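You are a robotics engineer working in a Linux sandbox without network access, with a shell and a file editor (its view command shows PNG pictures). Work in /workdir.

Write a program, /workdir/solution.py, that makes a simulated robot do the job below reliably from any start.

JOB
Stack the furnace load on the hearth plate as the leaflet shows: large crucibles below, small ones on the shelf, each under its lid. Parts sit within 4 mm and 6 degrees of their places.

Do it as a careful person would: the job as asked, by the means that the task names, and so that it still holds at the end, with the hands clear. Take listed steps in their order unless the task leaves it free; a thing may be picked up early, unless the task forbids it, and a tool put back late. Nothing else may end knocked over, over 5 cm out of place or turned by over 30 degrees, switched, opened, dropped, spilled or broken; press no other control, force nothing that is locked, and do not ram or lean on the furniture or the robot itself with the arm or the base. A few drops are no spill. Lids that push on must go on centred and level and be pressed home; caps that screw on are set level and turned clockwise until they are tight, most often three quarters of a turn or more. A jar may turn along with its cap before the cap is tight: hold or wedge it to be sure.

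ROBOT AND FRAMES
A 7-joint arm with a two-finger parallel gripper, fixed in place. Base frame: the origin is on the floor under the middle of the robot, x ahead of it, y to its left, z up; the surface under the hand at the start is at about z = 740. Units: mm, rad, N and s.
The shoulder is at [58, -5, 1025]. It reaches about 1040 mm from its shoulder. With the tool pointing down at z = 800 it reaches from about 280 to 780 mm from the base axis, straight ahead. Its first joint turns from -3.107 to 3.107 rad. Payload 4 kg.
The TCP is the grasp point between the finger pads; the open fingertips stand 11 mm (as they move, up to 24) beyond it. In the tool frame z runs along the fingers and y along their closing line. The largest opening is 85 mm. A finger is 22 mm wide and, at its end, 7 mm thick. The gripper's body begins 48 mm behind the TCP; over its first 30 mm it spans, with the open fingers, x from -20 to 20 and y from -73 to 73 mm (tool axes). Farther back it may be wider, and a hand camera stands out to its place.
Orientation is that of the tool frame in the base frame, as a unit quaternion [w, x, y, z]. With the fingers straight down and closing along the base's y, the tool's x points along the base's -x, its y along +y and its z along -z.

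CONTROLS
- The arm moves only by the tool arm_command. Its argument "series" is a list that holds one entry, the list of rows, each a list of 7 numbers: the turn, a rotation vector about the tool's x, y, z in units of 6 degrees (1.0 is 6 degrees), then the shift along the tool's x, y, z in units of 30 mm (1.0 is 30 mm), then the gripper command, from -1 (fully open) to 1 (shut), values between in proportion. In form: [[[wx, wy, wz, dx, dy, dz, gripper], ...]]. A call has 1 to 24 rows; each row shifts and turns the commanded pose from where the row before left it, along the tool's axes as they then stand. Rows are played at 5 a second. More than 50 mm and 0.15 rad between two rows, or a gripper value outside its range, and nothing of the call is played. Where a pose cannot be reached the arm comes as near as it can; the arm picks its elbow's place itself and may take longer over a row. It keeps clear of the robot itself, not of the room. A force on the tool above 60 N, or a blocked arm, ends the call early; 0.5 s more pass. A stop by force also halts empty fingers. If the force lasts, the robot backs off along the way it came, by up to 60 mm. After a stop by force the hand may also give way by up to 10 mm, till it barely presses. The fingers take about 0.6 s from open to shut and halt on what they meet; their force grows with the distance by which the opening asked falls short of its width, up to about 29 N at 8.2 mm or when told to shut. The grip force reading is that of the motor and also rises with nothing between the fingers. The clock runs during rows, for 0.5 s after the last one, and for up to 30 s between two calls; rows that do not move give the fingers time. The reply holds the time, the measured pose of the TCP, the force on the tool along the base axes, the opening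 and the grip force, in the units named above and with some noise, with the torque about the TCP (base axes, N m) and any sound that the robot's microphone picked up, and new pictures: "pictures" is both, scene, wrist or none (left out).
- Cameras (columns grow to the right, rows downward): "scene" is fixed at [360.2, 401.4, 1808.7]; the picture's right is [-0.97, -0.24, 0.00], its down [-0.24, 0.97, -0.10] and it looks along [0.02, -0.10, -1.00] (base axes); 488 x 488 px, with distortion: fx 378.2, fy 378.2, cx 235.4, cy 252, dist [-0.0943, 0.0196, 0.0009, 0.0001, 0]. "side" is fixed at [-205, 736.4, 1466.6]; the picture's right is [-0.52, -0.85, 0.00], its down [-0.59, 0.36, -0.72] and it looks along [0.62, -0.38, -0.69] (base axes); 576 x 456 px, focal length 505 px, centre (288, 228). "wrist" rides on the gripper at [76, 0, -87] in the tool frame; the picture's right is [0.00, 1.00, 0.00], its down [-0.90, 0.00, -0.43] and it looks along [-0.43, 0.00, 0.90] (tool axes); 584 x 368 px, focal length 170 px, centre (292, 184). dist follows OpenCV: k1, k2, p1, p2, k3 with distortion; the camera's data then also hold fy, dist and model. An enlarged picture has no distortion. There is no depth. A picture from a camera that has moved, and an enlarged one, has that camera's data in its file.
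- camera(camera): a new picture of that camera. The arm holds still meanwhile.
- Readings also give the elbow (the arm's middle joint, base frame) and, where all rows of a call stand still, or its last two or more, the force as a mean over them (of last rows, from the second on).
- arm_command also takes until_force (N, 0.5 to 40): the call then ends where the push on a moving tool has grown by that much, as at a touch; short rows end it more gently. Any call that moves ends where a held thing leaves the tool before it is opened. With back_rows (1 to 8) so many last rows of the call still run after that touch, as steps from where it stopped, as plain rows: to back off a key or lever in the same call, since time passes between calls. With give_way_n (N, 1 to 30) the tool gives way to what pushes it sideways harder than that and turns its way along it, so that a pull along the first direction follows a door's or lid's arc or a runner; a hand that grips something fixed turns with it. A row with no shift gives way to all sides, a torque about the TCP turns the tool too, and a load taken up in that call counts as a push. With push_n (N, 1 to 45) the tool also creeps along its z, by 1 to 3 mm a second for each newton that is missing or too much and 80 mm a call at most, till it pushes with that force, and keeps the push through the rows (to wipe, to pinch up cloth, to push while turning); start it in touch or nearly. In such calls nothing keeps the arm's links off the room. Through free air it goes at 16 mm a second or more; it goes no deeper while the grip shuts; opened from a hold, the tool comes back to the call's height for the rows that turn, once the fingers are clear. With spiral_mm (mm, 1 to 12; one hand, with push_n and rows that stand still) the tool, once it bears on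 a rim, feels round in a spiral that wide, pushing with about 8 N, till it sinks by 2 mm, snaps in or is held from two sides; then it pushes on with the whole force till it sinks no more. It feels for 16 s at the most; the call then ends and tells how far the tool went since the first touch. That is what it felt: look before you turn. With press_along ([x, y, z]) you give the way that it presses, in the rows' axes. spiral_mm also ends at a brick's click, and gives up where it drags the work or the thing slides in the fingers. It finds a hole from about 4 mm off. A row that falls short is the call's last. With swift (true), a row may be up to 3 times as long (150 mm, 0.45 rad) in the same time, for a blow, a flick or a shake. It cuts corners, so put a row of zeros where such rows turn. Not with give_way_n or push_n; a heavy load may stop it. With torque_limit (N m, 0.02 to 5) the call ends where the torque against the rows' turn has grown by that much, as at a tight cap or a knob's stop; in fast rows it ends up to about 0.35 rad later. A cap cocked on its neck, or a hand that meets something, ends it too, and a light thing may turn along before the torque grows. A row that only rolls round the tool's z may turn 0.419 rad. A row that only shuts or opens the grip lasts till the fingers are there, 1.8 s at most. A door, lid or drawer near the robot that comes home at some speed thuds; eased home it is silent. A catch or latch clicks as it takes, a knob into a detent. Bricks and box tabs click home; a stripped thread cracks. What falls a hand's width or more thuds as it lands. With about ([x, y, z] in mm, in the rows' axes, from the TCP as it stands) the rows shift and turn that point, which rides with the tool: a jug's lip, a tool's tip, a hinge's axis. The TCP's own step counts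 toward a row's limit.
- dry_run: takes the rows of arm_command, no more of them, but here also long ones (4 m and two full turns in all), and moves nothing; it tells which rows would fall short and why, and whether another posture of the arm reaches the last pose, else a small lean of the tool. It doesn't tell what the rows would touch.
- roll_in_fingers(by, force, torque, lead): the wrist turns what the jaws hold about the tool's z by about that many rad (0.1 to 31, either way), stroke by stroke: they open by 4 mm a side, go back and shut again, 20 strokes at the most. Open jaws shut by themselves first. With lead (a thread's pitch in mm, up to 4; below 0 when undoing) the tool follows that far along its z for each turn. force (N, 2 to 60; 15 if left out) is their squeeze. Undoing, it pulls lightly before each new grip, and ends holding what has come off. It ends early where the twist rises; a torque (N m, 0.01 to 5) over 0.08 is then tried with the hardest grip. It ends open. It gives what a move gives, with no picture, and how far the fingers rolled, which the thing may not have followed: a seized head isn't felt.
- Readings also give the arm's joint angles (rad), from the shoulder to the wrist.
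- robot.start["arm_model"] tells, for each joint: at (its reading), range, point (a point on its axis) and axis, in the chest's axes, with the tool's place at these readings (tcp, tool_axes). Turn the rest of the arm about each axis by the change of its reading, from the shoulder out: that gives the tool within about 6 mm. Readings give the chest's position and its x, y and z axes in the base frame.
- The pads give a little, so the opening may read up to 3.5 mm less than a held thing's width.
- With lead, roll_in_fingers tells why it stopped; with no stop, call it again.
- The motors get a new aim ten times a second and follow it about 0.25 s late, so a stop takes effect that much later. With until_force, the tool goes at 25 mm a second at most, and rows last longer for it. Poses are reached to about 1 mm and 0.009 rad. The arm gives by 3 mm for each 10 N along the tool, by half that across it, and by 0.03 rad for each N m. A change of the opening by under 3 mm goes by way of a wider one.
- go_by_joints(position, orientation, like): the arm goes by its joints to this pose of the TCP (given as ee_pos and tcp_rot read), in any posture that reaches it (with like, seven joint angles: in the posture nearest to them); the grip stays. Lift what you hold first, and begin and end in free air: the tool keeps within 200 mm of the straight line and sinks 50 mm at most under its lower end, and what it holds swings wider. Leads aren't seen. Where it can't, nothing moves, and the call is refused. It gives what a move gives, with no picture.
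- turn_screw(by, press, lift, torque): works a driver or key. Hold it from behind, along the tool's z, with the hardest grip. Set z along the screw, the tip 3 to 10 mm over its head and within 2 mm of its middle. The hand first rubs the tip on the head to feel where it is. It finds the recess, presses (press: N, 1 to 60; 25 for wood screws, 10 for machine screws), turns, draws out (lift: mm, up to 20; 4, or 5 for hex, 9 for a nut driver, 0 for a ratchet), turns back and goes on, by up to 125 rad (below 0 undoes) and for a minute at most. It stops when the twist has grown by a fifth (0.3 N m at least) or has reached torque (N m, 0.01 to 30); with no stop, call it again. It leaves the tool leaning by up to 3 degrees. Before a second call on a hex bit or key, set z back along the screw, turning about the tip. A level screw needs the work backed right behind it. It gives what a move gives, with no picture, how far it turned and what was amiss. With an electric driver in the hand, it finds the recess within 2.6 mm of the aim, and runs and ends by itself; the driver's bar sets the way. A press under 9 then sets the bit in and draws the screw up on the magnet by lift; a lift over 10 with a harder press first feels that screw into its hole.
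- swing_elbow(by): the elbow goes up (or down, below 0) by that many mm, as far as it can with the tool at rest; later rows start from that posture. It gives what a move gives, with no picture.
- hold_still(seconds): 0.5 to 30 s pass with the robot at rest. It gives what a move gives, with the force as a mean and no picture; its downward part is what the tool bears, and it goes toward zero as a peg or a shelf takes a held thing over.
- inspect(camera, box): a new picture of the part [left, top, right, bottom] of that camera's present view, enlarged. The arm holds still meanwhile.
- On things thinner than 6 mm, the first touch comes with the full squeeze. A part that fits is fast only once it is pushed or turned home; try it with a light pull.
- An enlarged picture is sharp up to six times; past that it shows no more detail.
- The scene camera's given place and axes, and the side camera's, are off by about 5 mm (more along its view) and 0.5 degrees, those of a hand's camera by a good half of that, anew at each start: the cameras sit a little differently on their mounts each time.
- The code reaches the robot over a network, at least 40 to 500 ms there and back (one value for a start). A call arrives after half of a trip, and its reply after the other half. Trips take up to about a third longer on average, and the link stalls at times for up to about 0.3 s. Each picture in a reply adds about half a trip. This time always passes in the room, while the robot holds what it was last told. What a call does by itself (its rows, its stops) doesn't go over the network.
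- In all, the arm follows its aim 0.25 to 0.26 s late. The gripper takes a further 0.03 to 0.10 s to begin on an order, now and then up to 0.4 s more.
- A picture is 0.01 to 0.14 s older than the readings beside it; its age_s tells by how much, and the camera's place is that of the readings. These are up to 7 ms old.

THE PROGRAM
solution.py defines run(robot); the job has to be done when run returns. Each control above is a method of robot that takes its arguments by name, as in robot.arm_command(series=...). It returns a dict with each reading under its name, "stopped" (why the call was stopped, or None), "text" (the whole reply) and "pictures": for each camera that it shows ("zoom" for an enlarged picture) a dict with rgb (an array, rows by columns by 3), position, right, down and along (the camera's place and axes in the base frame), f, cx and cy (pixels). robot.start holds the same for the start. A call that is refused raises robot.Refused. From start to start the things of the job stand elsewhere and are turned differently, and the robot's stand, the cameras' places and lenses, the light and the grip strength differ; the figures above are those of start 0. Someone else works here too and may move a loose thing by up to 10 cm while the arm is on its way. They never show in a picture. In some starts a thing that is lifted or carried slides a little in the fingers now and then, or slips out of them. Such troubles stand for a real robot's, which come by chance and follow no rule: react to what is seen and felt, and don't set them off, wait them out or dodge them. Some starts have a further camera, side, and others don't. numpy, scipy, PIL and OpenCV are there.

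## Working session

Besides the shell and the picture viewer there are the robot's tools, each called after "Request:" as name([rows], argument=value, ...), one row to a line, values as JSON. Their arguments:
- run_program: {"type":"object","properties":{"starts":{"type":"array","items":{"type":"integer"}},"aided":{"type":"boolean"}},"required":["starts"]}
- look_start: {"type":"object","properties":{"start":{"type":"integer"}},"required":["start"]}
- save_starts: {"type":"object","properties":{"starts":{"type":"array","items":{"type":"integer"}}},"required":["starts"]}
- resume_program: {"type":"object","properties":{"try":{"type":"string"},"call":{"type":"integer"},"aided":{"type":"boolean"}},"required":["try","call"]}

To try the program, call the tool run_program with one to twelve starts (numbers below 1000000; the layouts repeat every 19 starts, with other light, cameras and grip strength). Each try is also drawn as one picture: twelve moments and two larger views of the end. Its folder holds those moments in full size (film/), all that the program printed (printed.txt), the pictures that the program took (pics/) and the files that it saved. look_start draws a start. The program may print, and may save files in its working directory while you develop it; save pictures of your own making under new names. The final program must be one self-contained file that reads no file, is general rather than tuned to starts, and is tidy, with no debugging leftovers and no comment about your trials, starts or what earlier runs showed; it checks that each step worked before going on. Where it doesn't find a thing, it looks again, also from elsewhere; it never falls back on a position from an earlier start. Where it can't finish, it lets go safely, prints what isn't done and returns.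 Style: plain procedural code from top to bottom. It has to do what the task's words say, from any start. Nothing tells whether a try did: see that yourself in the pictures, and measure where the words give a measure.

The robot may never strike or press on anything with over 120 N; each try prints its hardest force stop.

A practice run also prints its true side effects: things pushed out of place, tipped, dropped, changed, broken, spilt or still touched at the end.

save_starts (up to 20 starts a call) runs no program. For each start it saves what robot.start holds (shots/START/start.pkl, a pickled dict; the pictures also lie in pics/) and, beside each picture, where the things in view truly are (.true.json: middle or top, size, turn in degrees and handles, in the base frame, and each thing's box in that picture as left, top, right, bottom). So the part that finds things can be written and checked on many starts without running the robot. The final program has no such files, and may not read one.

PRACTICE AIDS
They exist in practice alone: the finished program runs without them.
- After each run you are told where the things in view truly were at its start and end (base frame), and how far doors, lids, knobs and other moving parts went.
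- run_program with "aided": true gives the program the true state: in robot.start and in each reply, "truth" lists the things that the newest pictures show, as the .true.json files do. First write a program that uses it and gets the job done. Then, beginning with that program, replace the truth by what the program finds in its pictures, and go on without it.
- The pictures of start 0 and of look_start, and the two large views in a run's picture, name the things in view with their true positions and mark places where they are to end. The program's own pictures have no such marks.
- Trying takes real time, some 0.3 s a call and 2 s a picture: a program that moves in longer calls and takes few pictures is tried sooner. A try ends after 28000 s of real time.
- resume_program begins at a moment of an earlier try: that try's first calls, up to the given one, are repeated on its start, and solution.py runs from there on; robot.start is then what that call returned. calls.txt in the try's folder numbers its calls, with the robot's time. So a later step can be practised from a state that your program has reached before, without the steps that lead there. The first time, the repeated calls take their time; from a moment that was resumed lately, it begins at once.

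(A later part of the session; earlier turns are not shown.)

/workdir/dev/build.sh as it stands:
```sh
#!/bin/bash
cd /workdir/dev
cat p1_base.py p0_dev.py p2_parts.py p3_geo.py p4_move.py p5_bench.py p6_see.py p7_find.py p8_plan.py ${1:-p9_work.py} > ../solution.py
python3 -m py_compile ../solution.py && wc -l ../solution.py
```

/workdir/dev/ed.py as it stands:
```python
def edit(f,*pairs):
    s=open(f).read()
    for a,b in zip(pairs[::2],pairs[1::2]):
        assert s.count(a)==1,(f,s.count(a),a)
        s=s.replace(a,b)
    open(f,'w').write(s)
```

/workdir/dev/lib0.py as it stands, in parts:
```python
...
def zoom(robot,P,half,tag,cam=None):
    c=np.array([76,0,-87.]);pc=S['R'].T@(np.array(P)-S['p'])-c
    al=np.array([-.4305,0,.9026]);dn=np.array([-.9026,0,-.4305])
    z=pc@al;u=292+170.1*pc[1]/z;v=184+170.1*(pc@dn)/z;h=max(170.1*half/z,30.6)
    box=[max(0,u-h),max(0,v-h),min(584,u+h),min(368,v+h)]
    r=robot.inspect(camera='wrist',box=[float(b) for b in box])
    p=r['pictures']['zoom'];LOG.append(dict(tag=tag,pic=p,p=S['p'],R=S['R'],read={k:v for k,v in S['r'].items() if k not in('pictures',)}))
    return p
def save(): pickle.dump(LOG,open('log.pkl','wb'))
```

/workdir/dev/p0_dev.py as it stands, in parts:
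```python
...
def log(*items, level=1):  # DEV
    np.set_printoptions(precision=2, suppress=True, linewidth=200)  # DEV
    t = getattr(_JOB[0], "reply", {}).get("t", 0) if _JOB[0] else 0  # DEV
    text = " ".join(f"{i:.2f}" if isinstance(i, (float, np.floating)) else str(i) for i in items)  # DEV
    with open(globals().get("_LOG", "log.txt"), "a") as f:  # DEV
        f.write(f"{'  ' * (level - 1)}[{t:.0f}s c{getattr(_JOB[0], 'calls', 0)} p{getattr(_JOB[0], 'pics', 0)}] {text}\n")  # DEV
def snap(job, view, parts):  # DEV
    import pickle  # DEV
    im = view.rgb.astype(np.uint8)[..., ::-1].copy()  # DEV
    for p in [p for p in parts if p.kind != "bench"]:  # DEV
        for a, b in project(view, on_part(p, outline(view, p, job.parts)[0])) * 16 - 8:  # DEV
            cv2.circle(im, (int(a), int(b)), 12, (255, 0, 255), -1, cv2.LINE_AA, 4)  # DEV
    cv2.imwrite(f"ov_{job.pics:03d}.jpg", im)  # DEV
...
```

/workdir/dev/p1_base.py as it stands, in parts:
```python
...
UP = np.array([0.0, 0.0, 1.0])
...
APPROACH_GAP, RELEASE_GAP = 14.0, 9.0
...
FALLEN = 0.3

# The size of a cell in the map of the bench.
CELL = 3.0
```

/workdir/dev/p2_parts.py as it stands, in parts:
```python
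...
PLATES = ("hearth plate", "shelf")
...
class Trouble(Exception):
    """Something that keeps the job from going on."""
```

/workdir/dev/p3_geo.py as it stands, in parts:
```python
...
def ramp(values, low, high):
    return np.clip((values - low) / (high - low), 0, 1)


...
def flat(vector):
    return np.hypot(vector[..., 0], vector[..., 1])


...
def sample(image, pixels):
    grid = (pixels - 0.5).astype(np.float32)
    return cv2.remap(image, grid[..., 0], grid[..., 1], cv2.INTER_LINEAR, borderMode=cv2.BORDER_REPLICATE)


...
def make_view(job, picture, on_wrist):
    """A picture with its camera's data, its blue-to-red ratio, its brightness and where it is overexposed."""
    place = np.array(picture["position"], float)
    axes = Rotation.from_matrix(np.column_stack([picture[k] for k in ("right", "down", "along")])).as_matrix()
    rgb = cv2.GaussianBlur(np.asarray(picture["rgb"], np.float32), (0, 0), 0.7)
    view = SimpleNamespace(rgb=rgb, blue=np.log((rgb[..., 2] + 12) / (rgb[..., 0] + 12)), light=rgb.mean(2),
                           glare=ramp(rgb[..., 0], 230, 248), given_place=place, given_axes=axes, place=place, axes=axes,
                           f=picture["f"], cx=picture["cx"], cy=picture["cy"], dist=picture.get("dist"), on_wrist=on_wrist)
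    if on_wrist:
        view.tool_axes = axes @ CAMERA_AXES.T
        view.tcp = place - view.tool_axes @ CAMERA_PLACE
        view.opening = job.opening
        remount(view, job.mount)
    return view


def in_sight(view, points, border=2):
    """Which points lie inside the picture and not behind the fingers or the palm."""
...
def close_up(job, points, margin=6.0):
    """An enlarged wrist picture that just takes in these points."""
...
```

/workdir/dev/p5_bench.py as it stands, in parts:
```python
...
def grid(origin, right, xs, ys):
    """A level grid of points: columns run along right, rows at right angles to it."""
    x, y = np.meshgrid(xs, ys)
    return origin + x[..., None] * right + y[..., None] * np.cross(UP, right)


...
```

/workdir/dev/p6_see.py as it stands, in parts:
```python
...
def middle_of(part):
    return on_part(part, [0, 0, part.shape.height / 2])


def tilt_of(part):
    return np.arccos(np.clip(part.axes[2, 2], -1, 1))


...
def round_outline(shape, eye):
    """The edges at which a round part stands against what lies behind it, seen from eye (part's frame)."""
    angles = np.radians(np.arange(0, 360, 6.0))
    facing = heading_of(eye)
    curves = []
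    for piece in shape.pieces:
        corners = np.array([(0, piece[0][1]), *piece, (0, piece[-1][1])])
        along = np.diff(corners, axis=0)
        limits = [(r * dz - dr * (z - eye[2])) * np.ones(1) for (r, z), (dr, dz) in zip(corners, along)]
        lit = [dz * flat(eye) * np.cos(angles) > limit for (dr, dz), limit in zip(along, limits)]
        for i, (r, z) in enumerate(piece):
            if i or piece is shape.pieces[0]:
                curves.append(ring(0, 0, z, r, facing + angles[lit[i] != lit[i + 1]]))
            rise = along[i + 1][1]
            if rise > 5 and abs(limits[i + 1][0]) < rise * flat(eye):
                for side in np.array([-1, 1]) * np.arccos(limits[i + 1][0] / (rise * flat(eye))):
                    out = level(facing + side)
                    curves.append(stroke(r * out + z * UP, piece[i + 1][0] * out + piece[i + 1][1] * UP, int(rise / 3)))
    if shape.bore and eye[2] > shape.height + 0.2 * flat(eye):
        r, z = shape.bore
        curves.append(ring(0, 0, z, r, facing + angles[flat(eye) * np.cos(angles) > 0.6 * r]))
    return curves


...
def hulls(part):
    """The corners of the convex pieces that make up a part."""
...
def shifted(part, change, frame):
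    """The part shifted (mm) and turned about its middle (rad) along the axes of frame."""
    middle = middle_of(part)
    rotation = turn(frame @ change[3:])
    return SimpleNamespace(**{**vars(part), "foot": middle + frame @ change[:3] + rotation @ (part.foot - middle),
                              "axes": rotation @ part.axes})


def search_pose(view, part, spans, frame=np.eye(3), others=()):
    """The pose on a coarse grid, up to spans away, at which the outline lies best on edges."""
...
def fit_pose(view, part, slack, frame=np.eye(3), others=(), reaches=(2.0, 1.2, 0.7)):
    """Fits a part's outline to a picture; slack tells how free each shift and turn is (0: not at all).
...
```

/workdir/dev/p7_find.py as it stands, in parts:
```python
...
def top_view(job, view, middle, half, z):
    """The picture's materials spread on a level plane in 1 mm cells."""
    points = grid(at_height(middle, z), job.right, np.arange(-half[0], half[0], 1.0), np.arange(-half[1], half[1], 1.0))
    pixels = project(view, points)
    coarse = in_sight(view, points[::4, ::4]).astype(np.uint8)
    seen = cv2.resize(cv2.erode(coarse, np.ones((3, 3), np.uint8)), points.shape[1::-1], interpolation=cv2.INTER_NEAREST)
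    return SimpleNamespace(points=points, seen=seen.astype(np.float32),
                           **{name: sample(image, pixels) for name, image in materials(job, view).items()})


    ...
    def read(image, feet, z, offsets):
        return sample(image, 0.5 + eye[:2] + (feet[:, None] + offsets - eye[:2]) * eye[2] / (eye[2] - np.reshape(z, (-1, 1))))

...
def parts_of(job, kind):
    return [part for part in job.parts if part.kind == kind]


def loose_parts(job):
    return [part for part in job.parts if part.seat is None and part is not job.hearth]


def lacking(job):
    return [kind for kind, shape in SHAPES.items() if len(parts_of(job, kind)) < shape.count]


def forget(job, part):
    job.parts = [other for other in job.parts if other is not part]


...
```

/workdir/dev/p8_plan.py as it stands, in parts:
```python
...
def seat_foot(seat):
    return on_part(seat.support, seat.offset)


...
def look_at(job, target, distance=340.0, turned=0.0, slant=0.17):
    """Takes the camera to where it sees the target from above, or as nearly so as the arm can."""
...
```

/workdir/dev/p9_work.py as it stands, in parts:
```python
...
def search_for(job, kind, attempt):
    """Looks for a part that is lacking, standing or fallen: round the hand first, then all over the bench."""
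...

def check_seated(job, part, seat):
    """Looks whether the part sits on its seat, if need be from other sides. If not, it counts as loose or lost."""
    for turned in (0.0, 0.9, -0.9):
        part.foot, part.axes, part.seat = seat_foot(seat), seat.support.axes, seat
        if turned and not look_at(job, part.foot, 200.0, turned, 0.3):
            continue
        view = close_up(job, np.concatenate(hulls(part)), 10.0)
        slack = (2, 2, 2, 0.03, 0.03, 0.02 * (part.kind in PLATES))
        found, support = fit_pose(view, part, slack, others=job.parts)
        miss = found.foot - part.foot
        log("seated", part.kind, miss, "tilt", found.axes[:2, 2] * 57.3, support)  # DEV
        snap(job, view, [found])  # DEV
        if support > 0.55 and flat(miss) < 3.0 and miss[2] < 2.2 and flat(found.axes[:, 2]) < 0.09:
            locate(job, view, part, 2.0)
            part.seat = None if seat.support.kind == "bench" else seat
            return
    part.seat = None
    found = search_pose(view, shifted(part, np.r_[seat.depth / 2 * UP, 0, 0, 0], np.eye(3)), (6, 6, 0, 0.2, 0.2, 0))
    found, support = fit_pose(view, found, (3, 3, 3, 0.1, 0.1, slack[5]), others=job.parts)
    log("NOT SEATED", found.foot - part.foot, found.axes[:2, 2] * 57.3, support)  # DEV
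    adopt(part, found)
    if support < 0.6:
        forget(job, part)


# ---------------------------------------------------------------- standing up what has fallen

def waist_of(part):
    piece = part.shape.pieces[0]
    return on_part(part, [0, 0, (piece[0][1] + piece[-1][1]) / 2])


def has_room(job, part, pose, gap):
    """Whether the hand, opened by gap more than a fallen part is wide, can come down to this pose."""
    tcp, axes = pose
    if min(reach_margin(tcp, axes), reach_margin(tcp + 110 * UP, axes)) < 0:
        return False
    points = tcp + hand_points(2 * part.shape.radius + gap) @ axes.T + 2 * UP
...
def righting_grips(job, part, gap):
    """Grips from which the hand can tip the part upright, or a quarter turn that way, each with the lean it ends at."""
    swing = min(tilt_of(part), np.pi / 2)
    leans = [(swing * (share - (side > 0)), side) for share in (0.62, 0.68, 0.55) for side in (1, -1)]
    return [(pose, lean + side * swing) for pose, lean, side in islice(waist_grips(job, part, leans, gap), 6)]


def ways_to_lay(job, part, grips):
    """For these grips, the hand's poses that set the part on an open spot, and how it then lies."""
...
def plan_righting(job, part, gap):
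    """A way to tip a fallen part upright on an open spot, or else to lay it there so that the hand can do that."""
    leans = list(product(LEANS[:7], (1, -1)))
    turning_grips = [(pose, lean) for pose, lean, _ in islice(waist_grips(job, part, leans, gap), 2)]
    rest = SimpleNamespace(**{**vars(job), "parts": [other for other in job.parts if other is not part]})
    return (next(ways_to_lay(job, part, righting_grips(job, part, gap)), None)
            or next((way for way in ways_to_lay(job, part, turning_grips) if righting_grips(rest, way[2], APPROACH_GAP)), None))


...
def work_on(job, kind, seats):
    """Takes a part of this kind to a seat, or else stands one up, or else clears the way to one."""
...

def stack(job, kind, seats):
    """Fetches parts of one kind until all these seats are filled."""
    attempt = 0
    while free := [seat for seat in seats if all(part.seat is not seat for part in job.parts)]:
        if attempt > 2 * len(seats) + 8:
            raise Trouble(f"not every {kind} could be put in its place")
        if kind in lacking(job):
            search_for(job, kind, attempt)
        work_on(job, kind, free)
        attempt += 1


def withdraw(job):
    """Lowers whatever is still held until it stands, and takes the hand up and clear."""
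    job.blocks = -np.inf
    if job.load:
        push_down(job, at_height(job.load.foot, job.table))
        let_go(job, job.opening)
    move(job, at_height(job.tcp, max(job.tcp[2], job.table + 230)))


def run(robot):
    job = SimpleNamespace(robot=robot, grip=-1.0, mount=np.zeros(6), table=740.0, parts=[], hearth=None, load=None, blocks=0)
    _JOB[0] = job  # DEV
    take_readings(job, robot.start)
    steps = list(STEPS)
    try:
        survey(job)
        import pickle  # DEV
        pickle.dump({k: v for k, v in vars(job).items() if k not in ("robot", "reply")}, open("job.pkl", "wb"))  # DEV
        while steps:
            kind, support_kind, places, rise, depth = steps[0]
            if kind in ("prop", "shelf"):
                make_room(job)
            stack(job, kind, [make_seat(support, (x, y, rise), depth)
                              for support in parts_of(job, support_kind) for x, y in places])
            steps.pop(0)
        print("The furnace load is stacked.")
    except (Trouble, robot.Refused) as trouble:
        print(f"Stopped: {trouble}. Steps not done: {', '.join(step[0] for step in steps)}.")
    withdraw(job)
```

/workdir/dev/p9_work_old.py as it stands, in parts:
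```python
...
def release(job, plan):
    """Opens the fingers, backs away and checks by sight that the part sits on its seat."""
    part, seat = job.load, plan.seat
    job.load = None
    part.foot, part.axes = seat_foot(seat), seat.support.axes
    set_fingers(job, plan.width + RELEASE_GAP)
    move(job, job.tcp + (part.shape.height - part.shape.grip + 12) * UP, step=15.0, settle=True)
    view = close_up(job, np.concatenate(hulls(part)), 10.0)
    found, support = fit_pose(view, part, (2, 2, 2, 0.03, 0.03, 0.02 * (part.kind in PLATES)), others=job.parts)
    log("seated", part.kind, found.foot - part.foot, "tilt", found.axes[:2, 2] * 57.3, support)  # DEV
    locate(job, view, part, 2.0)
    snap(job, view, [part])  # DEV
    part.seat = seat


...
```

Request:
run_program(starts=[203,209,210,211,213,216,217,218])

```text
start 203: the program ran to its end; ended at 630 s after 536 calls; force stops 0; side effects: none; picture: runs/015_start203/film.png
truly, at the start (base frame, mm): hearth plate middle [405.0, 486.0, 750.0], turned -45.0 degrees; furnace shelf middle [276.0, 395.0, 754.0], turned -50.0 degrees; shelf prop middle [604.0, 457.0, 782.0], turned -69.0 degrees; shelf prop middle [223.0, 554.0, 782.0], turned 113.0 degrees; shelf prop middle [698.0, 320.0, 782.0], turned -57.0 degrees; large crucible middle [143.0, 512.0, 760.0], turned 137.0 degrees; large crucible lid middle [245.0, 610.0, 750.0], turned -61.0 degrees; large crucible middle [157.0, 573.0, 760.0], turned 45.0 degrees; large crucible lid middle [38.0, 563.0, 750.0], turned 166.0 degrees; large crucible middle [535.0, 513.0, 760.0], turned -113.0 degrees; large crucible lid middle [408.0, 629.0, 750.0], turned 55.0 degrees; large crucible middle [478.0, 564.0, 760.0], turned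 97.0 degrees; large crucible lid middle [302.0, 686.0, 750.0], turned -20.0 degrees; small crucible middle [549.0, 287.0, 758.0], turned -26.0 degrees; small crucible lid middle [489.0, 266.0, 750.0], turned 60.0 degrees; small crucible middle [412.0, 198.0, 758.0], turned 151.0 degrees
truly, at the end (base frame, mm): hearth plate middle [405.0, 486.0, 750.0], turned -45.0 degrees; furnace shelf middle [406.0, 485.0, 840.0], turned -45.0 degrees; shelf prop middle [379.0, 571.0, 794.0], turned -24.0 degrees; shelf prop middle [462.0, 429.0, 794.0], turned 83.0 degrees; shelf prop middle [319.0, 512.0, 794.0], turned 18.0 degrees; large crucible middle [405.0, 441.0, 772.0], turned 152.0 degrees; large crucible lid middle [361.0, 486.0, 796.0], turned -76.0 degrees; large crucible middle [360.0, 485.0, 772.0], turned -15.0 degrees; large crucible lid middle [406.0, 441.0, 796.0], turned 120.0 degrees; large crucible middle [451.0, 485.0, 772.0], turned -68.0 degrees; large crucible lid middle [404.0, 530.0, 796.0], turned 54.0 degrees; large crucible middle [405.0, 530.0, 772.0], turned 97.0 degrees; large crucible lid middle [451.0, 484.0, 796.0], turned -50.0 degrees; small crucible middle [361.0, 486.0, 849.0], turned 4.0 degrees; small crucible lid middle [361.0, 486.0, 871.0], turned 91.0 degrees; small crucible middle [406.0, 440.0, 849.0], turned 166.0 degrees
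The furnace load is stacked.

start 209: the program ran to its end; ended at 835 s after 544 calls; force stops 0; side effects: none; picture: runs/015_start209/film.png
truly, at the start (base frame, mm): hearth plate middle [444.0, 427.0, 750.0], turned -45.0 degrees; furnace shelf middle [326.0, 334.0, 754.0], turned -48.0 degrees; shelf prop middle [449.0, 590.0, 782.0], turned -147.0 degrees; shelf prop middle [623.0, 439.0, 782.0], turned 120.0 degrees; shelf prop middle [370.0, 693.0, 782.0], turned -1.0 degrees; large crucible middle [160.0, 422.0, 760.0], turned -66.0 degrees; large crucible lid middle [215.0, 454.0, 750.0], turned 40.0 degrees; large crucible middle [194.0, 569.0, 760.0], turned 44.0 degrees; large crucible lid middle [87.0, 503.0, 750.0], turned 73.0 degrees; large crucible middle [301.0, 541.0, 760.0], turned 49.0 degrees; large crucible lid middle [353.0, 604.0, 750.0], turned 162.0 degrees; large crucible middle [304.0, 644.0, 760.0], turned -131.0 degrees; large crucible lid middle [253.0, 607.0, 750.0], turned 42.0 degrees; small crucible middle [545.0, 185.0, 758.0], turned 1.0 degrees; small crucible lid middle [501.0, 225.0, 750.0], turned 176.0 degrees; small crucible middle [616.0, 107.0, 758.0], turned 25.0 degrees
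truly, at the end (base frame, mm): hearth plate middle [444.0, 427.0, 750.0], turned -45.0 degrees; furnace shelf middle [444.0, 427.0, 840.0], turned -46.0 degrees; shelf prop middle [501.0, 370.0, 794.0], turned -162.0 degrees; shelf prop middle [419.0, 514.0, 794.0], turned 165.0 degrees; shelf prop middle [358.0, 455.0, 794.0], turned 44.0 degrees; large crucible middle [444.0, 382.0, 772.0], turned -51.0 degrees; large crucible lid middle [400.0, 429.0, 796.0], turned 10.0 degrees; large crucible middle [400.0, 428.0, 772.0], turned 13.0 degrees; large crucible lid middle [445.0, 383.0, 796.0], turned 28.0 degrees; large crucible middle [444.0, 473.0, 772.0], turned 35.0 degrees; large crucible lid middle [444.0, 474.0, 796.0], turned 147.0 degrees; large crucible middle [489.0, 427.0, 772.0], turned -132.0 degrees; large crucible lid middle [489.0, 427.0, 796.0], turned 12.0 degrees; small crucible middle [400.0, 429.0, 849.0], turned 31.0 degrees; small crucible lid middle [445.0, 382.0, 871.0], turned -169.0 degrees; small crucible middle [445.0, 382.0, 849.0], turned 55.0 degrees
The furnace load is stacked.

start 210: the program ran to its end; ended at 707 s after 521 calls; force stops 0; side effects: none; picture: runs/015_start210/film.png
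truly, at the start (base frame, mm): hearth plate middle [558.0, 334.0, 750.0], turned -44.0 degrees; furnace shelf middle [487.0, 196.0, 754.0], turned -43.0 degrees; shelf prop middle [567.0, 500.0, 782.0], turned -156.0 degrees; shelf prop middle [619.0, 440.0, 782.0], turned 39.0 degrees; shelf prop middle [669.0, 223.0, 782.0], turned 24.0 degrees; large crucible middle [315.0, 277.0, 760.0], turned -42.0 degrees; large crucible lid middle [379.0, 339.0, 750.0], turned 28.0 degrees; large crucible middle [224.0, 375.0, 760.0], turned 150.0 degrees; large crucible lid middle [306.0, 390.0, 750.0], turned -71.0 degrees; large crucible middle [393.0, 435.0, 760.0], turned -28.0 degrees; large crucible lid middle [439.0, 519.0, 750.0], turned -34.0 degrees; large crucible middle [335.0, 491.0, 760.0], turned 83.0 degrees; large crucible lid middle [463.0, 658.0, 750.0], turned 100.0 degrees; small crucible middle [633.0, 86.0, 758.0], turned 128.0 degrees; small crucible lid middle [639.0, -47.0, 750.0], turned -114.0 degrees; small crucible middle [641.0, 160.0, 758.0], turned 22.0 degrees
truly, at the end (base frame, mm): hearth plate middle [558.0, 334.0, 750.0], turned -44.0 degrees; furnace shelf middle [558.0, 334.0, 840.0], turned -43.0 degrees; shelf prop middle [616.0, 279.0, 794.0], turned -171.0 degrees; shelf prop middle [530.0, 420.0, 794.0], turned 83.0 degrees; shelf prop middle [470.0, 358.0, 794.0], turned 9.0 degrees; large crucible middle [512.0, 333.0, 772.0], turned -57.0 degrees; large crucible lid middle [558.0, 380.0, 796.0], turned 29.0 degrees; large crucible middle [559.0, 289.0, 772.0], turned 89.0 degrees; large crucible lid middle [559.0, 288.0, 796.0], turned -100.0 degrees; large crucible middle [558.0, 379.0, 772.0], turned -43.0 degrees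; large crucible lid middle [602.0, 336.0, 796.0], turned -64.0 degrees; large crucible middle [602.0, 335.0, 772.0], turned 23.0 degrees; large crucible lid middle [513.0, 333.0, 796.0], turned 69.0 degrees; small crucible middle [559.0, 290.0, 849.0], turned 157.0 degrees; small crucible lid middle [557.0, 380.0, 871.0], turned -69.0 degrees; small crucible middle [513.0, 333.0, 849.0], turned 53.0 degrees
The furnace load is stacked.

start 211: the program ran to its end; ended at 698 s after 538 calls; force stops 0; side effects: none; picture: runs/015_start211/film.png
truly, at the start (base frame, mm): hearth plate middle [395.0, 555.0, 750.0], turned -40.0 degrees; furnace shelf middle [281.0, 409.0, 754.0], turned -38.0 degrees; shelf prop middle [340.0, 702.0, 782.0], turned -120.0 degrees; shelf prop middle [503.0, 368.0, 782.0], turned -65.0 degrees; shelf prop middle [470.0, 324.0, 782.0], turned -53.0 degrees; large crucible middle [62.0, 570.0, 760.0], turned 66.0 degrees; large crucible lid middle [174.0, 531.0, 750.0], turned -168.0 degrees; large crucible middle [121.0, 619.0, 760.0], turned -40.0 degrees; large crucible lid middle [-11.0, 615.0, 750.0], turned -23.0 degrees; large crucible middle [234.0, 600.0, 760.0], turned 23.0 degrees; large crucible lid middle [276.0, 651.0, 750.0], turned 33.0 degrees; large crucible middle [276.0, 790.0, 760.0], turned -102.0 degrees; large crucible lid middle [240.0, 727.0, 750.0], turned -8.0 degrees; small crucible middle [636.0, 277.0, 758.0], turned -22.0 degrees; small crucible lid middle [388.0, 317.0, 750.0], turned -47.0 degrees; small crucible middle [517.0, 448.0, 758.0], turned 132.0 degrees
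truly, at the end (base frame, mm): hearth plate middle [395.0, 555.0, 750.0], turned -40.0 degrees; furnace shelf middle [394.0, 555.0, 840.0], turned -40.0 degrees; shelf prop middle [456.0, 504.0, 794.0], turned -120.0 degrees; shelf prop middle [360.0, 638.0, 794.0], turned -20.0 degrees; shelf prop middle [307.0, 575.0, 794.0], turned 22.0 degrees; large crucible middle [399.0, 509.0, 772.0], turned 66.0 degrees; large crucible lid middle [439.0, 560.0, 796.0], turned 177.0 degrees; large crucible middle [350.0, 550.0, 772.0], turned -70.0 degrees; large crucible lid middle [399.0, 510.0, 796.0], turned -52.0 degrees; large crucible middle [391.0, 600.0, 772.0], turned 9.0 degrees; large crucible lid middle [392.0, 600.0, 796.0], turned 19.0 degrees; large crucible middle [440.0, 559.0, 772.0], turned -72.0 degrees; large crucible lid middle [350.0, 551.0, 796.0], turned -23.0 degrees; small crucible middle [398.0, 510.0, 849.0], turned 7.0 degrees; small crucible lid middle [398.0, 510.0, 871.0], turned -32.0 degrees; small crucible middle [390.0, 601.0, 849.0], turned 101.0 degrees
The furnace load is stacked.

start 213: the program ran to its end; ended at 689 s after 540 calls; force stops 0; side effects: none; picture: runs/015_start213/film.png
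truly, at the start (base frame, mm): hearth plate middle [432.0, 520.0, 750.0], turned -47.0 degrees; furnace shelf middle [359.0, 376.0, 754.0], turned -53.0 degrees; shelf prop middle [432.0, 654.0, 782.0], turned -141.0 degrees; shelf prop middle [703.0, 333.0, 782.0], turned -108.0 degrees; shelf prop middle [577.0, 350.0, 782.0], turned -66.0 degrees; large crucible middle [43.0, 611.0, 760.0], turned 80.0 degrees; large crucible lid middle [270.0, 500.0, 750.0], turned 111.0 degrees; large crucible middle [196.0, 611.0, 760.0], turned -67.0 degrees; large crucible lid middle [169.0, 529.0, 750.0], turned -103.0 degrees; large crucible middle [288.0, 626.0, 760.0], turned 49.0 degrees; large crucible lid middle [361.0, 660.0, 750.0], turned 35.0 degrees; large crucible middle [309.0, 725.0, 760.0], turned 62.0 degrees; large crucible lid middle [254.0, 683.0, 750.0], turned 29.0 degrees; small crucible middle [445.0, 238.0, 758.0], turned 2.0 degrees; small crucible lid middle [614.0, 505.0, 750.0], turned -101.0 degrees; small crucible middle [655.0, 455.0, 758.0], turned -142.0 degrees
truly, at the end (base frame, mm): hearth plate middle [432.0, 520.0, 750.0], turned -47.0 degrees; furnace shelf middle [433.0, 521.0, 840.0], turned -47.0 degrees; shelf prop middle [409.0, 607.0, 794.0], turned -127.0 degrees; shelf prop middle [347.0, 551.0, 794.0], turned -33.0 degrees; shelf prop middle [486.0, 460.0, 794.0], turned -51.0 degrees; large crucible middle [430.0, 475.0, 772.0], turned 34.0 degrees; large crucible lid middle [434.0, 564.0, 796.0], turned 111.0 degrees; large crucible middle [386.0, 523.0, 772.0], turned -82.0 degrees; large crucible lid middle [430.0, 475.0, 796.0], turned -132.0 degrees; large crucible middle [434.0, 564.0, 772.0], turned 33.0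 degrees; large crucible lid middle [478.0, 517.0, 796.0], turned 20.0 degrees; large crucible middle [478.0, 518.0, 772.0], turned 62.0 degrees; large crucible lid middle [386.0, 523.0, 796.0], turned 27.0 degrees; small crucible middle [431.0, 476.0, 849.0], turned 18.0 degrees; small crucible lid middle [479.0, 520.0, 871.0], turned -101.0 degrees; small crucible middle [479.0, 520.0, 849.0], turned -141.0 degrees
The furnace load is stacked.

start 216: the program ran to its end; ended at 759 s after 511 calls; force stops 0; side effects: none; picture: runs/015_start216/film.png
truly, at the start (base frame, mm): hearth plate middle [555.0, 392.0, 750.0], turned -65.0 degrees; furnace shelf middle [425.0, 266.0, 754.0], turned -53.0 degrees; shelf prop middle [458.0, 601.0, 782.0], turned 54.0 degrees; shelf prop middle [417.0, 507.0, 782.0], turned 12.0 degrees; shelf prop middle [723.0, 326.0, 782.0], turned -177.0 degrees; large crucible middle [319.0, 378.0, 760.0], turned -88.0 degrees; large crucible lid middle [359.0, 450.0, 750.0], turned -64.0 degrees; large crucible middle [231.0, 458.0, 760.0], turned 129.0 degrees; large crucible lid middle [221.0, 381.0, 750.0], turned 54.0 degrees; large crucible middle [332.0, 519.0, 760.0], turned -71.0 degrees; large crucible lid middle [133.0, 469.0, 750.0], turned -130.0 degrees; large crucible middle [363.0, 581.0, 760.0], turned 49.0 degrees; large crucible lid middle [493.0, 547.0, 750.0], turned -50.0 degrees; small crucible middle [473.0, 97.0, 758.0], turned -134.0 degrees; small crucible lid middle [558.0, 129.0, 750.0], turned -115.0 degrees; small crucible middle [642.0, 170.0, 758.0], turned -51.0 degrees
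truly, at the end (base frame, mm): hearth plate middle [555.0, 392.0, 750.0], turned -65.0 degrees; furnace shelf middle [556.0, 392.0, 840.0], turned -65.0 degrees; shelf prop middle [590.0, 319.0, 794.0], turned 24.0 degrees; shelf prop middle [559.0, 482.0, 794.0], turned 27.0 degrees; shelf prop middle [483.0, 447.0, 794.0], turned -117.0 degrees; large crucible middle [571.0, 435.0, 772.0], turned -103.0 degrees; large crucible lid middle [541.0, 349.0, 796.0], turned -94.0 degrees; large crucible middle [541.0, 349.0, 772.0], turned 114.0 degrees; large crucible lid middle [570.0, 435.0, 796.0], turned 38.0 degrees; large crucible middle [598.0, 376.0, 772.0], turned -85.0 degrees; large crucible lid middle [512.0, 409.0, 796.0], turned -161.0 degrees; large crucible middle [512.0, 408.0, 772.0], turned 35.0 degrees; large crucible lid middle [598.0, 376.0, 796.0], turned -95.0 degrees; small crucible middle [513.0, 408.0, 849.0], turned -118.0 degrees; small crucible lid middle [541.0, 350.0, 871.0], turned -100.0 degrees; small crucible middle [599.0, 377.0, 849.0], turned -36.0 degrees
The furnace load is stacked.

start 217: the program ran to its end; ended at 652 s after 537 calls; force stops 0; side effects: none; picture: runs/015_start217/film.png
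truly, at the start (base frame, mm): hearth plate middle [460.0, 360.0, 750.0], turned -39.0 degrees; furnace shelf middle [341.0, 263.0, 754.0], turned -46.0 degrees; shelf prop middle [441.0, 547.0, 782.0], turned 23.0 degrees; shelf prop middle [366.0, 519.0, 782.0], turned -111.0 degrees; shelf prop middle [508.0, 469.0, 782.0], turned 6.0 degrees; large crucible middle [169.0, 393.0, 760.0], turned 157.0 degrees; large crucible lid middle [272.0, 407.0, 750.0], turned 98.0 degrees; large crucible middle [195.0, 471.0, 760.0], turned -101.0 degrees; large crucible lid middle [31.0, 491.0, 750.0], turned -46.0 degrees; large crucible middle [314.0, 461.0, 760.0], turned 51.0 degrees; large crucible lid middle [365.0, 687.0, 750.0], turned -159.0 degrees; large crucible middle [394.0, 579.0, 760.0], turned 154.0 degrees; large crucible lid middle [262.0, 536.0, 750.0], turned -21.0 degrees; small crucible middle [624.0, 144.0, 758.0], turned -65.0 degrees; small crucible lid middle [592.0, 185.0, 750.0], turned 22.0 degrees; small crucible middle [600.0, 13.0, 758.0], turned -57.0 degrees
truly, at the end (base frame, mm): hearth plate middle [460.0, 360.0, 750.0], turned -39.0 degrees; furnace shelf middle [460.0, 361.0, 840.0], turned -39.0 degrees; shelf prop middle [371.0, 377.0, 794.0], turned -36.0 degrees; shelf prop middle [522.0, 310.0, 794.0], turned -141.0 degrees; shelf prop middle [424.0, 443.0, 794.0], turned 65.0 degrees; large crucible middle [465.0, 316.0, 772.0], turned 97.0 degrees; large crucible lid middle [415.0, 355.0, 796.0], turned 83.0 degrees; large crucible middle [414.0, 356.0, 772.0], turned -131.0 degrees; large crucible lid middle [505.0, 367.0, 796.0], turned -91.0 degrees; large crucible middle [455.0, 406.0, 772.0], turned 36.0 degrees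; large crucible lid middle [456.0, 406.0, 796.0], turned -173.0 degrees; large crucible middle [505.0, 366.0, 772.0], turned 64.0 degrees; large crucible lid middle [465.0, 316.0, 796.0], turned -51.0 degrees; small crucible middle [415.0, 357.0, 849.0], turned -33.0 degrees; small crucible lid middle [504.0, 365.0, 871.0], turned 53.0 degrees; small crucible middle [464.0, 316.0, 849.0], turned -12.0 degrees
The furnace load is stacked.

start 218: the program ran to its end; ended at 615 s after 510 calls; force stops 0; side effects: none; picture: runs/015_start218/film.png
truly, at the start (base frame, mm): hearth plate middle [525.0, 378.0, 750.0], turned -46.0 degrees; furnace shelf middle [413.0, 238.0, 754.0], turned -48.0 degrees; shelf prop middle [594.0, 452.0, 782.0], turned 116.0 degrees; shelf prop middle [863.0, 338.0, 782.0], turned 179.0 degrees; shelf prop middle [518.0, 161.0, 782.0], turned -70.0 degrees; large crucible middle [408.0, 459.0, 760.0], turned 139.0 degrees; large crucible lid middle [333.0, 409.0, 750.0], turned 85.0 degrees; large crucible middle [416.0, 621.0, 760.0], turned -170.0 degrees; large crucible lid middle [222.0, 419.0, 750.0], turned -106.0 degrees; large crucible middle [385.0, 517.0, 760.0], turned -126.0 degrees; large crucible lid middle [472.0, 558.0, 750.0], turned 49.0 degrees; large crucible middle [341.0, 555.0, 760.0], turned 58.0 degrees; large crucible lid middle [281.0, 487.0, 750.0], turned 168.0 degrees; small crucible middle [642.0, 233.0, 758.0], turned -173.0 degrees; small crucible lid middle [695.0, 309.0, 750.0], turned -34.0 degrees; small crucible middle [705.0, 238.0, 758.0], turned -47.0 degrees
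truly, at the end (base frame, mm): hearth plate middle [525.0, 378.0, 750.0], turned -46.0 degrees; furnace shelf middle [526.0, 378.0, 840.0], turned -45.0 degrees; shelf prop middle [500.0, 465.0, 794.0], turned 161.0 degrees; shelf prop middle [439.0, 405.0, 794.0], turned -107.0 degrees; shelf prop middle [582.0, 321.0, 794.0], turned -55.0 degrees; large crucible middle [525.0, 424.0, 772.0], turned 80.0 degrees; large crucible lid middle [571.0, 377.0, 796.0], turned 55.0 degrees; large crucible middle [480.0, 379.0, 772.0], turned 176.0 degrees; large crucible lid middle [480.0, 379.0, 796.0], turned -137.0 degrees; large crucible middle [570.0, 377.0, 772.0], turned -156.0 degrees; large crucible lid middle [525.0, 333.0, 796.0], turned 19.0 degrees; large crucible middle [524.0, 333.0, 772.0], turned -2.0 degrees; large crucible lid middle [526.0, 424.0, 796.0], turned 153.0 degrees; small crucible middle [572.0, 379.0, 849.0], turned -157.0 degrees; small crucible lid middle [525.0, 332.0, 871.0], turned -20.0 degrees; small crucible middle [481.0, 379.0, 849.0], turned -17.0 degrees
The furnace load is stacked.
```

```bash
cd /workdir; for d in runs/015_*; do echo == $d $(grep -c PLAN $d/log.txt); grep -E "LOST|PUT BACK|PICK FAILED|NOT SEATED|NO WAY|SHUT IN|gone|fallen|STAND|stopped in|leant|second look" $d/log.txt | cut -c1-160; done; ls runs/015_start203/film; grep -h "seated" runs/015*/log.txt | python3 -c "
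import sys,re,numpy as np,collections
d=collections.defaultdict(list)
for l in sys.stdin:
    m=re.search(r'seated (.*?) \[(.*?)\] tilt \[(.*?)\] (\S+)',l)
    v=np.array(m.group(2).split(),float);t=np.array(m.group(3).split(),float)
    d[m.group(1)].append([np.hypot(*v[:2]),v[2],np.hypot(*t),float(m.group(4))])
for k,v in d.items():
    v=np.array(v);print(k,len(v),'xy max',v[:,0].max().round(2),'z',v[:,1].min(),v[:,1].max(),'tilt',v[:,2].max().round(2),'support min',v[:,3].min())
"
```

```text
== runs/015_start203 20
== runs/015_start209 21
[514s c333 p74] PICK FAILED
== runs/015_start210 20
== runs/015_start211 21
[401s c304 p69] REPLY ['width: 0.0', 'joint angles: [0.829, 0.581, -0.37, 1.686, 0.257, 0.92, 1.178]', "joints allow a turn about the tool's z of: [5.411, -2.61
[401s c304 p69] LOST shelf [281.47 408.71 840.43] 0.00
== runs/015_start213 21
[247s c183 p44] PICK FAILED
== runs/015_start216 20
== runs/015_start217 20
== runs/015_start218 20
00_0s.png
01_27s.png
02_72s.png
03_93s.png
04_117s.png
05_152s.png
06_211s.png
07_263s.png
08_329s.png
09_405s.png
10_558s.png
11_630s.png
large crucible 32 xy max 1.21 z -0.32 0.45 tilt 0.22 support min 0.92
large lid 32 xy max 1.51 z -1.64 0.5 tilt 1.45 support min 0.72
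prop 24 xy max 1.92 z -0.97 0.81 tilt 1.9 support min 0.83
shelf 8 xy max 0.71 z -1.06 -0.52 tilt 0.58 support min 0.97
small crucible 32 xy max 1.16 z 0.25 1.08 tilt 0.33 support min 0.81
small lid 32 xy max 2.21 z -2.58 1.74 tilt 2.58 support min 0.63
```

```bash
cd /workdir/dev; cat > ends.py <<'E'
import sys,glob,numpy as np
from PIL import Image,ImageDraw
ims=[]
for d in sys.argv[1:]:
    f=sorted(glob.glob(d+'/pics/*zoom.png'),key=lambda f:int(f.split("/")[-1].split("_")[0]))
    im=Image.open(d+'/film.png').convert('RGB').crop((640,600,1280,1000)).resize((480,300))
    ImageDraw.Draw(im).text((4,4),d.split('/')[-1],fill=(255,0,0))
    ims.append(np.array(im))
while len(ims)%3: ims.append(ims[0]*0)
Image.fromarray(np.vstack([np.hstack(ims[i:i+3]) for i in range(0,len(ims),3)])).save('/tmp/a.png')
E
python3 ends.py ../runs/015_*
```

```text
(no output)
```

View /tmp/a.png

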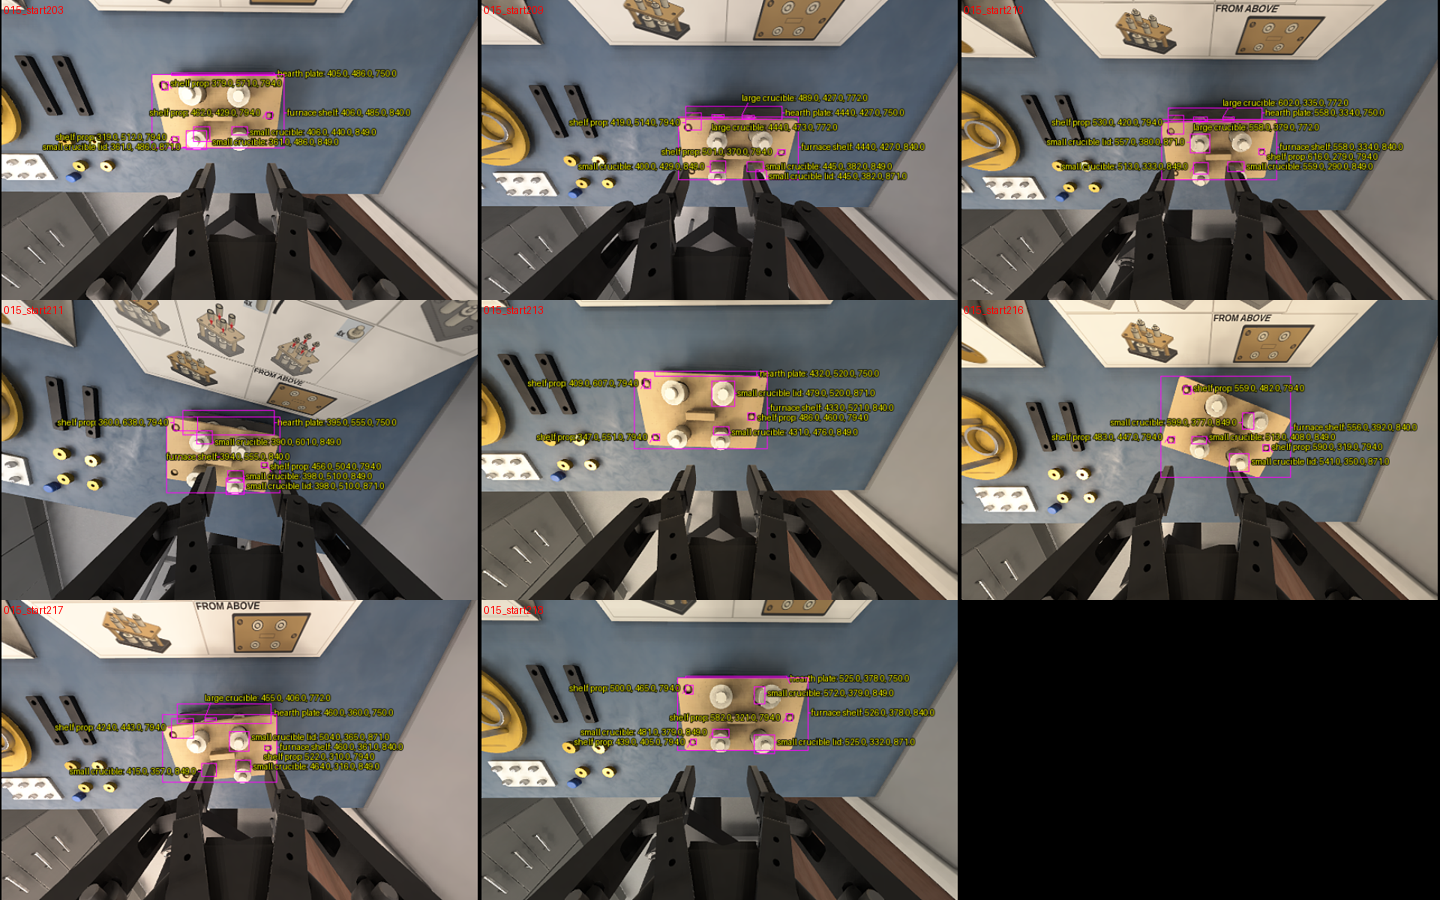

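```bash
cd /workdir/dev; python3 - <<'E'
from ed import edit
edit('p9_work.py',
'''def check_seated(job, part, seat):''','''def pose_slack(part):
    return 2, 2, 2, 0.03, 0.03, 0.02 * (part.kind in PLATES)


def sits_right(job, view, part):
    """Whether a picture shows the part centred, level and right down on its seat."""
    found, support = fit_pose(view, part, pose_slack(part), others=job.parts)
    miss = found.foot - seat_foot(part.seat)
    log("seated", part.kind, miss, "tilt", found.axes[:2, 2] * 57.3, support)  # DEV
    snap(job, view, [found])  # DEV
    return support > 0.55 and flat(miss) < 3.0 and miss[2] < 2.2 and flat(found.axes[:, 2]) < 0.09


def check_seated(job, part, seat):''',
'''        slack = (2, 2, 2, 0.03, 0.03, 0.02 * (part.kind in PLATES))
        found, support = fit_pose(view, part, slack, others=job.parts)
        miss = found.foot - part.foot
        log("seated", part.kind, miss, "tilt", found.axes[:2, 2] * 57.3, support)  # DEV
        snap(job, view, [found])  # DEV
        if support > 0.55 and flat(miss) < 3.0 and miss[2] < 2.2 and flat(found.axes[:, 2]) < 0.09:
''','''        if sits_right(job, view, part):
''',
'''(3, 3, 3, 0.1, 0.1, slack[5]), others''','''(3, 3, 3, 0.1, 0.1, 0.02 * (part.kind in PLATES)), others''',
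'''def pose_slack(part):
    return 2, 2, 2, 0.03, 0.03, 0.02 * (part.kind in PLATES)


''','',
'''fit_pose(view, part, pose_slack(part), others''','''fit_pose(view, part, (2, 2, 2, 0.03, 0.03, 0.02 * (part.kind in PLATES)), others''',
'''        forget(job, part)


# ---------------------------------------------------------------- standing up''','''        forget(job, part)


def review_layer(job, kind):
    """Looks over all the stacked parts of one kind again, and more closely at any that seems disturbed."""
    layer = [part for part in parts_of(job, kind) if part.seat]
    if look_at(job, np.mean([middle_of(part) for part in layer], 0), 250.0, 0.0, 0.4):
        view = close_up(job, np.concatenate([corners for part in layer for corners in hulls(part)]), 12.0)
        log("REVIEW", kind)  # DEV
        for part in [part for part in layer if not sits_right(job, view, part)]:
            log("DOUBT", kind)  # DEV
            check_seated(job, part, part.seat)


# ---------------------------------------------------------------- standing up''',
'''def stack(job, kind, seats):
    """Fetches parts of one kind until all these seats are filled."""
    attempt = 0
    while free := [seat for seat in seats if all(part.seat is not seat for part in job.parts)]:
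        if attempt > 2 * len(seats) + 8:
            raise Trouble(f"not every {kind} could be put in its place")
        if kind in lacking(job):
            search_for(job, kind, attempt)
        work_on(job, kind, free)
        attempt += 1
''','''def free_seats(job, seats):
    return [seat for seat in seats if all(part.seat is not seat for part in job.parts)]


def stack(job, kind, seats):
    """Fetches parts of one kind until all these seats are filled."""
    for attempt in range(2 * len(seats) + 9):
        if kind in lacking(job):
            search_for(job, kind, attempt)
        work_on(job, kind, free_seats(job, seats))
        if not free_seats(job, seats):
            review_layer(job, kind)
        if not free_seats(job, seats):
            return
    raise Trouble(f"not every {kind} could be put in its place")
''',
'''    except (Trouble, robot.Refused) as trouble:
''','''    except Exception as trouble:
        import traceback; traceback.print_exc()  # DEV
''')
E
./build.sh; awk 'length>120 && !/# DEV/ {print FILENAME": "$0}' p[1-8]_{base,parts,geo,move,bench,see,find,plan}.py p9_work.py 2>/dev/null
```

```text
1618 ../solution.py
p3_geo.py:                            glare=ramp(rgb[..., 0], 230, 248), given_place=place, given_axes=axes, place=place, axes=axes,
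p3_geo.py:                            f=picture["f"], cx=picture["cx"], cy=picture["cy"], dist=picture.get("dist"), on_wrist=on_wrist)
p5_bench.py:     points = grid(job.table * UP, job.right, np.arange(job.wall - 900, job.wall, 4.0), job.front + np.arange(0, 400, 4.0))
p6_see.py:         if other.identity is not part.identity and flat(other.foot - part.foot) < other.shape.radius + part.shape.radius + 100:
p7_find.py:     seen = cv2.resize(cv2.erode(coarse, np.ones((3, 3), np.uint8)), points.shape[1::-1], interpolation=cv2.INTER_NEAREST)
p7_find.py:         return sample(image, 0.5 + eye[:2] + (feet[:, None] + offsets - eye[:2]) * eye[2] / (eye[2] - np.reshape(z, (-1, 1))))
p7_find.py:     differs = np.maximum(1 - sample(material, outer), ramp(sample(top.light, inner) / sample(top.light, outer), 1.3, 1.7))
p8_plan.py:     job.cells = grid(job.table * UP, job.right, np.arange(-800, job.wall, CELL), np.arange(job.front + 8, job.back, CELL))
p9_work.py:     mask = cv2.morphologyEx(((likeness > 0.5) & (known == 0)).astype(np.uint8), cv2.MORPH_OPEN, np.ones((5, 5), np.uint8))
p9_work.py:         slid = search_pose(view, shifted(load, np.array([0, 0, depth, 0, 0, 0]), plumb), (4, 0, depth, 0, 0.12, 0), plumb)
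p9_work.py:             or next((way for way in ways_to_lay(job, part, turning_grips) if righting_grips(rest, way[2], APPROACH_GAP)), None))
p9_work.py:     wanted = sorted((part for part in loose_parts(job) if part.kind == kind), key=lambda part: flat(part.foot - job.tcp))
p9_work.py:         near = sorted((part for part in standing if part.kind not in PLATES), key=lambda p: flat(p.foot - wanted[0].foot))
p9_work.py:     job = SimpleNamespace(robot=robot, grip=-1.0, mount=np.zeros(6), table=740.0, parts=[], hearth=None, load=None, blocks=0)
```

```bash
cd /workdir/dev; python3 - <<'E'
from ed import edit
edit('p3_geo.py',
'''    view = SimpleNamespace(rgb=rgb, blue=np.log((rgb[..., 2] + 12) / (rgb[..., 0] + 12)), light=rgb.mean(2),
                           glare=ramp(rgb[..., 0], 230, 248), given_place=place, given_axes=axes, place=place, axes=axes,
                           f=picture["f"], cx=picture["cx"], cy=picture["cy"], dist=picture.get("dist"), on_wrist=on_wrist)
''','''    view = SimpleNamespace(rgb=rgb, blue=np.log((rgb[..., 2] + 12) / (rgb[..., 0] + 12)), light=rgb.mean(2),
                           glare=ramp(rgb[..., 0], 230, 248), on_wrist=on_wrist,
                           given_place=place, given_axes=axes, place=place, axes=axes,
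                           f=picture["f"], cx=picture["cx"], cy=picture["cy"], dist=picture.get("dist"))
''')
edit('p5_bench.py',
'''    points = grid(job.table * UP, job.right, np.arange(job.wall - 900, job.wall, 4.0), job.front + np.arange(0, 400, 4.0))
''','''    across, depth = np.arange(job.wall - 900, job.wall, 4.0), job.front + np.arange(0, 400, 4.0)
    points = grid(job.table * UP, job.right, across, depth)
''')
edit('p6_see.py',
'''        if other.identity is not part.identity and flat(other.foot - part.foot) < other.shape.radius + part.shape.radius + 100:
''','''        gap = flat(other.foot - part.foot) - other.shape.radius - part.shape.radius
        if other.identity is not part.identity and gap < 100:
''',
'''        limits = [(r * dz - dr * (z - eye[2])) * np.ones(1) for (r, z), (dr, dz) in zip(corners, along)]
''','''        limits = [r * dz - dr * (z - eye[2]) for (r, z), (dr, dz) in zip(corners, along)]
''',
'''abs(limits[i + 1][0]) < rise''','''abs(limits[i + 1]) < rise''',
'''np.arccos(limits[i + 1][0] / (rise''','''np.arccos(limits[i + 1] / (rise''')
edit('p7_find.py',
'''    coarse = in_sight(view, points[::4, ::4]).astype(np.uint8)
    seen = cv2.resize(cv2.erode(coarse, np.ones((3, 3), np.uint8)), points.shape[1::-1], interpolation=cv2.INTER_NEAREST)
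''','''    coarse = cv2.erode(in_sight(view, points[::4, ::4]).astype(np.uint8), np.ones((3, 3), np.uint8))
    seen = cv2.resize(coarse, points.shape[1::-1], interpolation=cv2.INTER_NEAREST)
''',
'''        return sample(image, 0.5 + eye[:2] + (feet[:, None] + offsets - eye[:2]) * eye[2] / (eye[2] - np.reshape(z, (-1, 1))))
''','''        spread = eye[2] / (eye[2] - np.reshape(z, (-1, 1)))
        return sample(image, 0.5 + eye[:2] + (feet[:, None] + offsets - eye[:2]) * spread)
''',
'''    differs = np.maximum(1 - sample(material, outer), ramp(sample(top.light, inner) / sample(top.light, outer), 1.3, 1.7))
''','''    contrast = sample(top.light, inner) / sample(top.light, outer)
    differs = np.maximum(1 - sample(material, outer), ramp(contrast, 1.3, 1.7))
''')
edit('p8_plan.py',
'''    job.cells = grid(job.table * UP, job.right, np.arange(-800, job.wall, CELL), np.arange(job.front + 8, job.back, CELL))
''','''    across, depth = np.arange(-800, job.wall, CELL), np.arange(job.front + 8, job.back, CELL)
    job.cells = grid(job.table * UP, job.right, across, depth)
''')
edit('p9_work.py',
'''    mask = cv2.morphologyEx(((likeness > 0.5) & (known == 0)).astype(np.uint8), cv2.MORPH_OPEN, np.ones((5, 5), np.uint8))
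''','''    mask = ((likeness > 0.5) & (known == 0)).astype(np.uint8)
    mask = cv2.morphologyEx(mask, cv2.MORPH_OPEN, np.ones((5, 5), np.uint8))
''',
'''        slid = search_pose(view, shifted(load, np.array([0, 0, depth, 0, 0, 0]), plumb), (4, 0, depth, 0, 0.12, 0), plumb)
''','''        slid = shifted(load, np.array([0, 0, depth, 0, 0, 0]), plumb)
        slid = search_pose(view, slid, (4, 0, depth, 0, 0.12, 0), plumb)
''',
'''    return (next(ways_to_lay(job, part, righting_grips(job, part, gap)), None)
            or next((way for way in ways_to_lay(job, part, turning_grips) if righting_grips(rest, way[2], APPROACH_GAP)), None))
''','''    turnings = (way for way in ways_to_lay(job, part, turning_grips) if righting_grips(rest, way[2], APPROACH_GAP))
    return next(ways_to_lay(job, part, righting_grips(job, part, gap)), None) or next(turnings, None)
''',
'''    wanted = sorted((part for part in loose_parts(job) if part.kind == kind), key=lambda part: flat(part.foot - job.tcp))
    standing = [part for part in loose_parts(job) if tilt_of(part) < FALLEN]
''','''    wanted = [part for part in loose_parts(job) if part.kind == kind]
    wanted.sort(key=lambda part: flat(part.foot - job.tcp))
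''',
'''        near = sorted((part for part in standing if part.kind not in PLATES), key=lambda p: flat(p.foot - wanted[0].foot))
''','''        near = [part for part in loose_parts(job) if tilt_of(part) < FALLEN and part.kind not in PLATES]
        near.sort(key=lambda part: flat(part.foot - wanted[0].foot))
''',
'''    job = SimpleNamespace(robot=robot, grip=-1.0, mount=np.zeros(6), table=740.0, parts=[], hearth=None, load=None, blocks=0)
''','''    job = SimpleNamespace(robot=robot, grip=-1.0, mount=np.zeros(6), table=NOMINAL_BENCH_HEIGHT,
                          parts=[], hearth=None, load=None, blocks=0)
''',
'''    """Lowers whatever is still held until it stands, and takes the hand up and clear."""
    job.blocks = -np.inf
''','''    """Lowers whatever is still held until it stands, and takes the hand up and clear."""
    job.blocks = 0
''')
edit('p1_base.py','''# The size of a cell in the map of the bench.
CELL = 3.0
''','''# The bench's height until it is measured, and the size of a cell in the map of the bench.
NOMINAL_BENCH_HEIGHT, CELL = 740.0, 3.0
''')
E
cat > final.sh <<'E'
#!/bin/bash
cd /workdir/dev
cat p1_base.py p2_parts.py p3_geo.py p4_move.py p5_bench.py p6_see.py p7_find.py p8_plan.py p9_work.py | grep -v "# DEV" | python3 -c "
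import sys,re
s=re.sub(r'\n{4,}','\n\n\n',sys.stdin.read())
open('../solution.py','w').write(s.rstrip()+'\n')"
python3 -m py_compile ../solution.py && wc -l ../solution.py
E
chmod +x final.sh; ./final.sh; awk 'length>120' ../solution.py; python3 -m pyflakes ../solution.py 2>&1 | head; grep -nE "DEV|log\(|snap\(|open\(|pickle" ../solution.py | grep -v "np.log"; ./build.sh
```

```text
1558 ../solution.py
python3.13: No module named pyflakes
1628 ../solution.py
```

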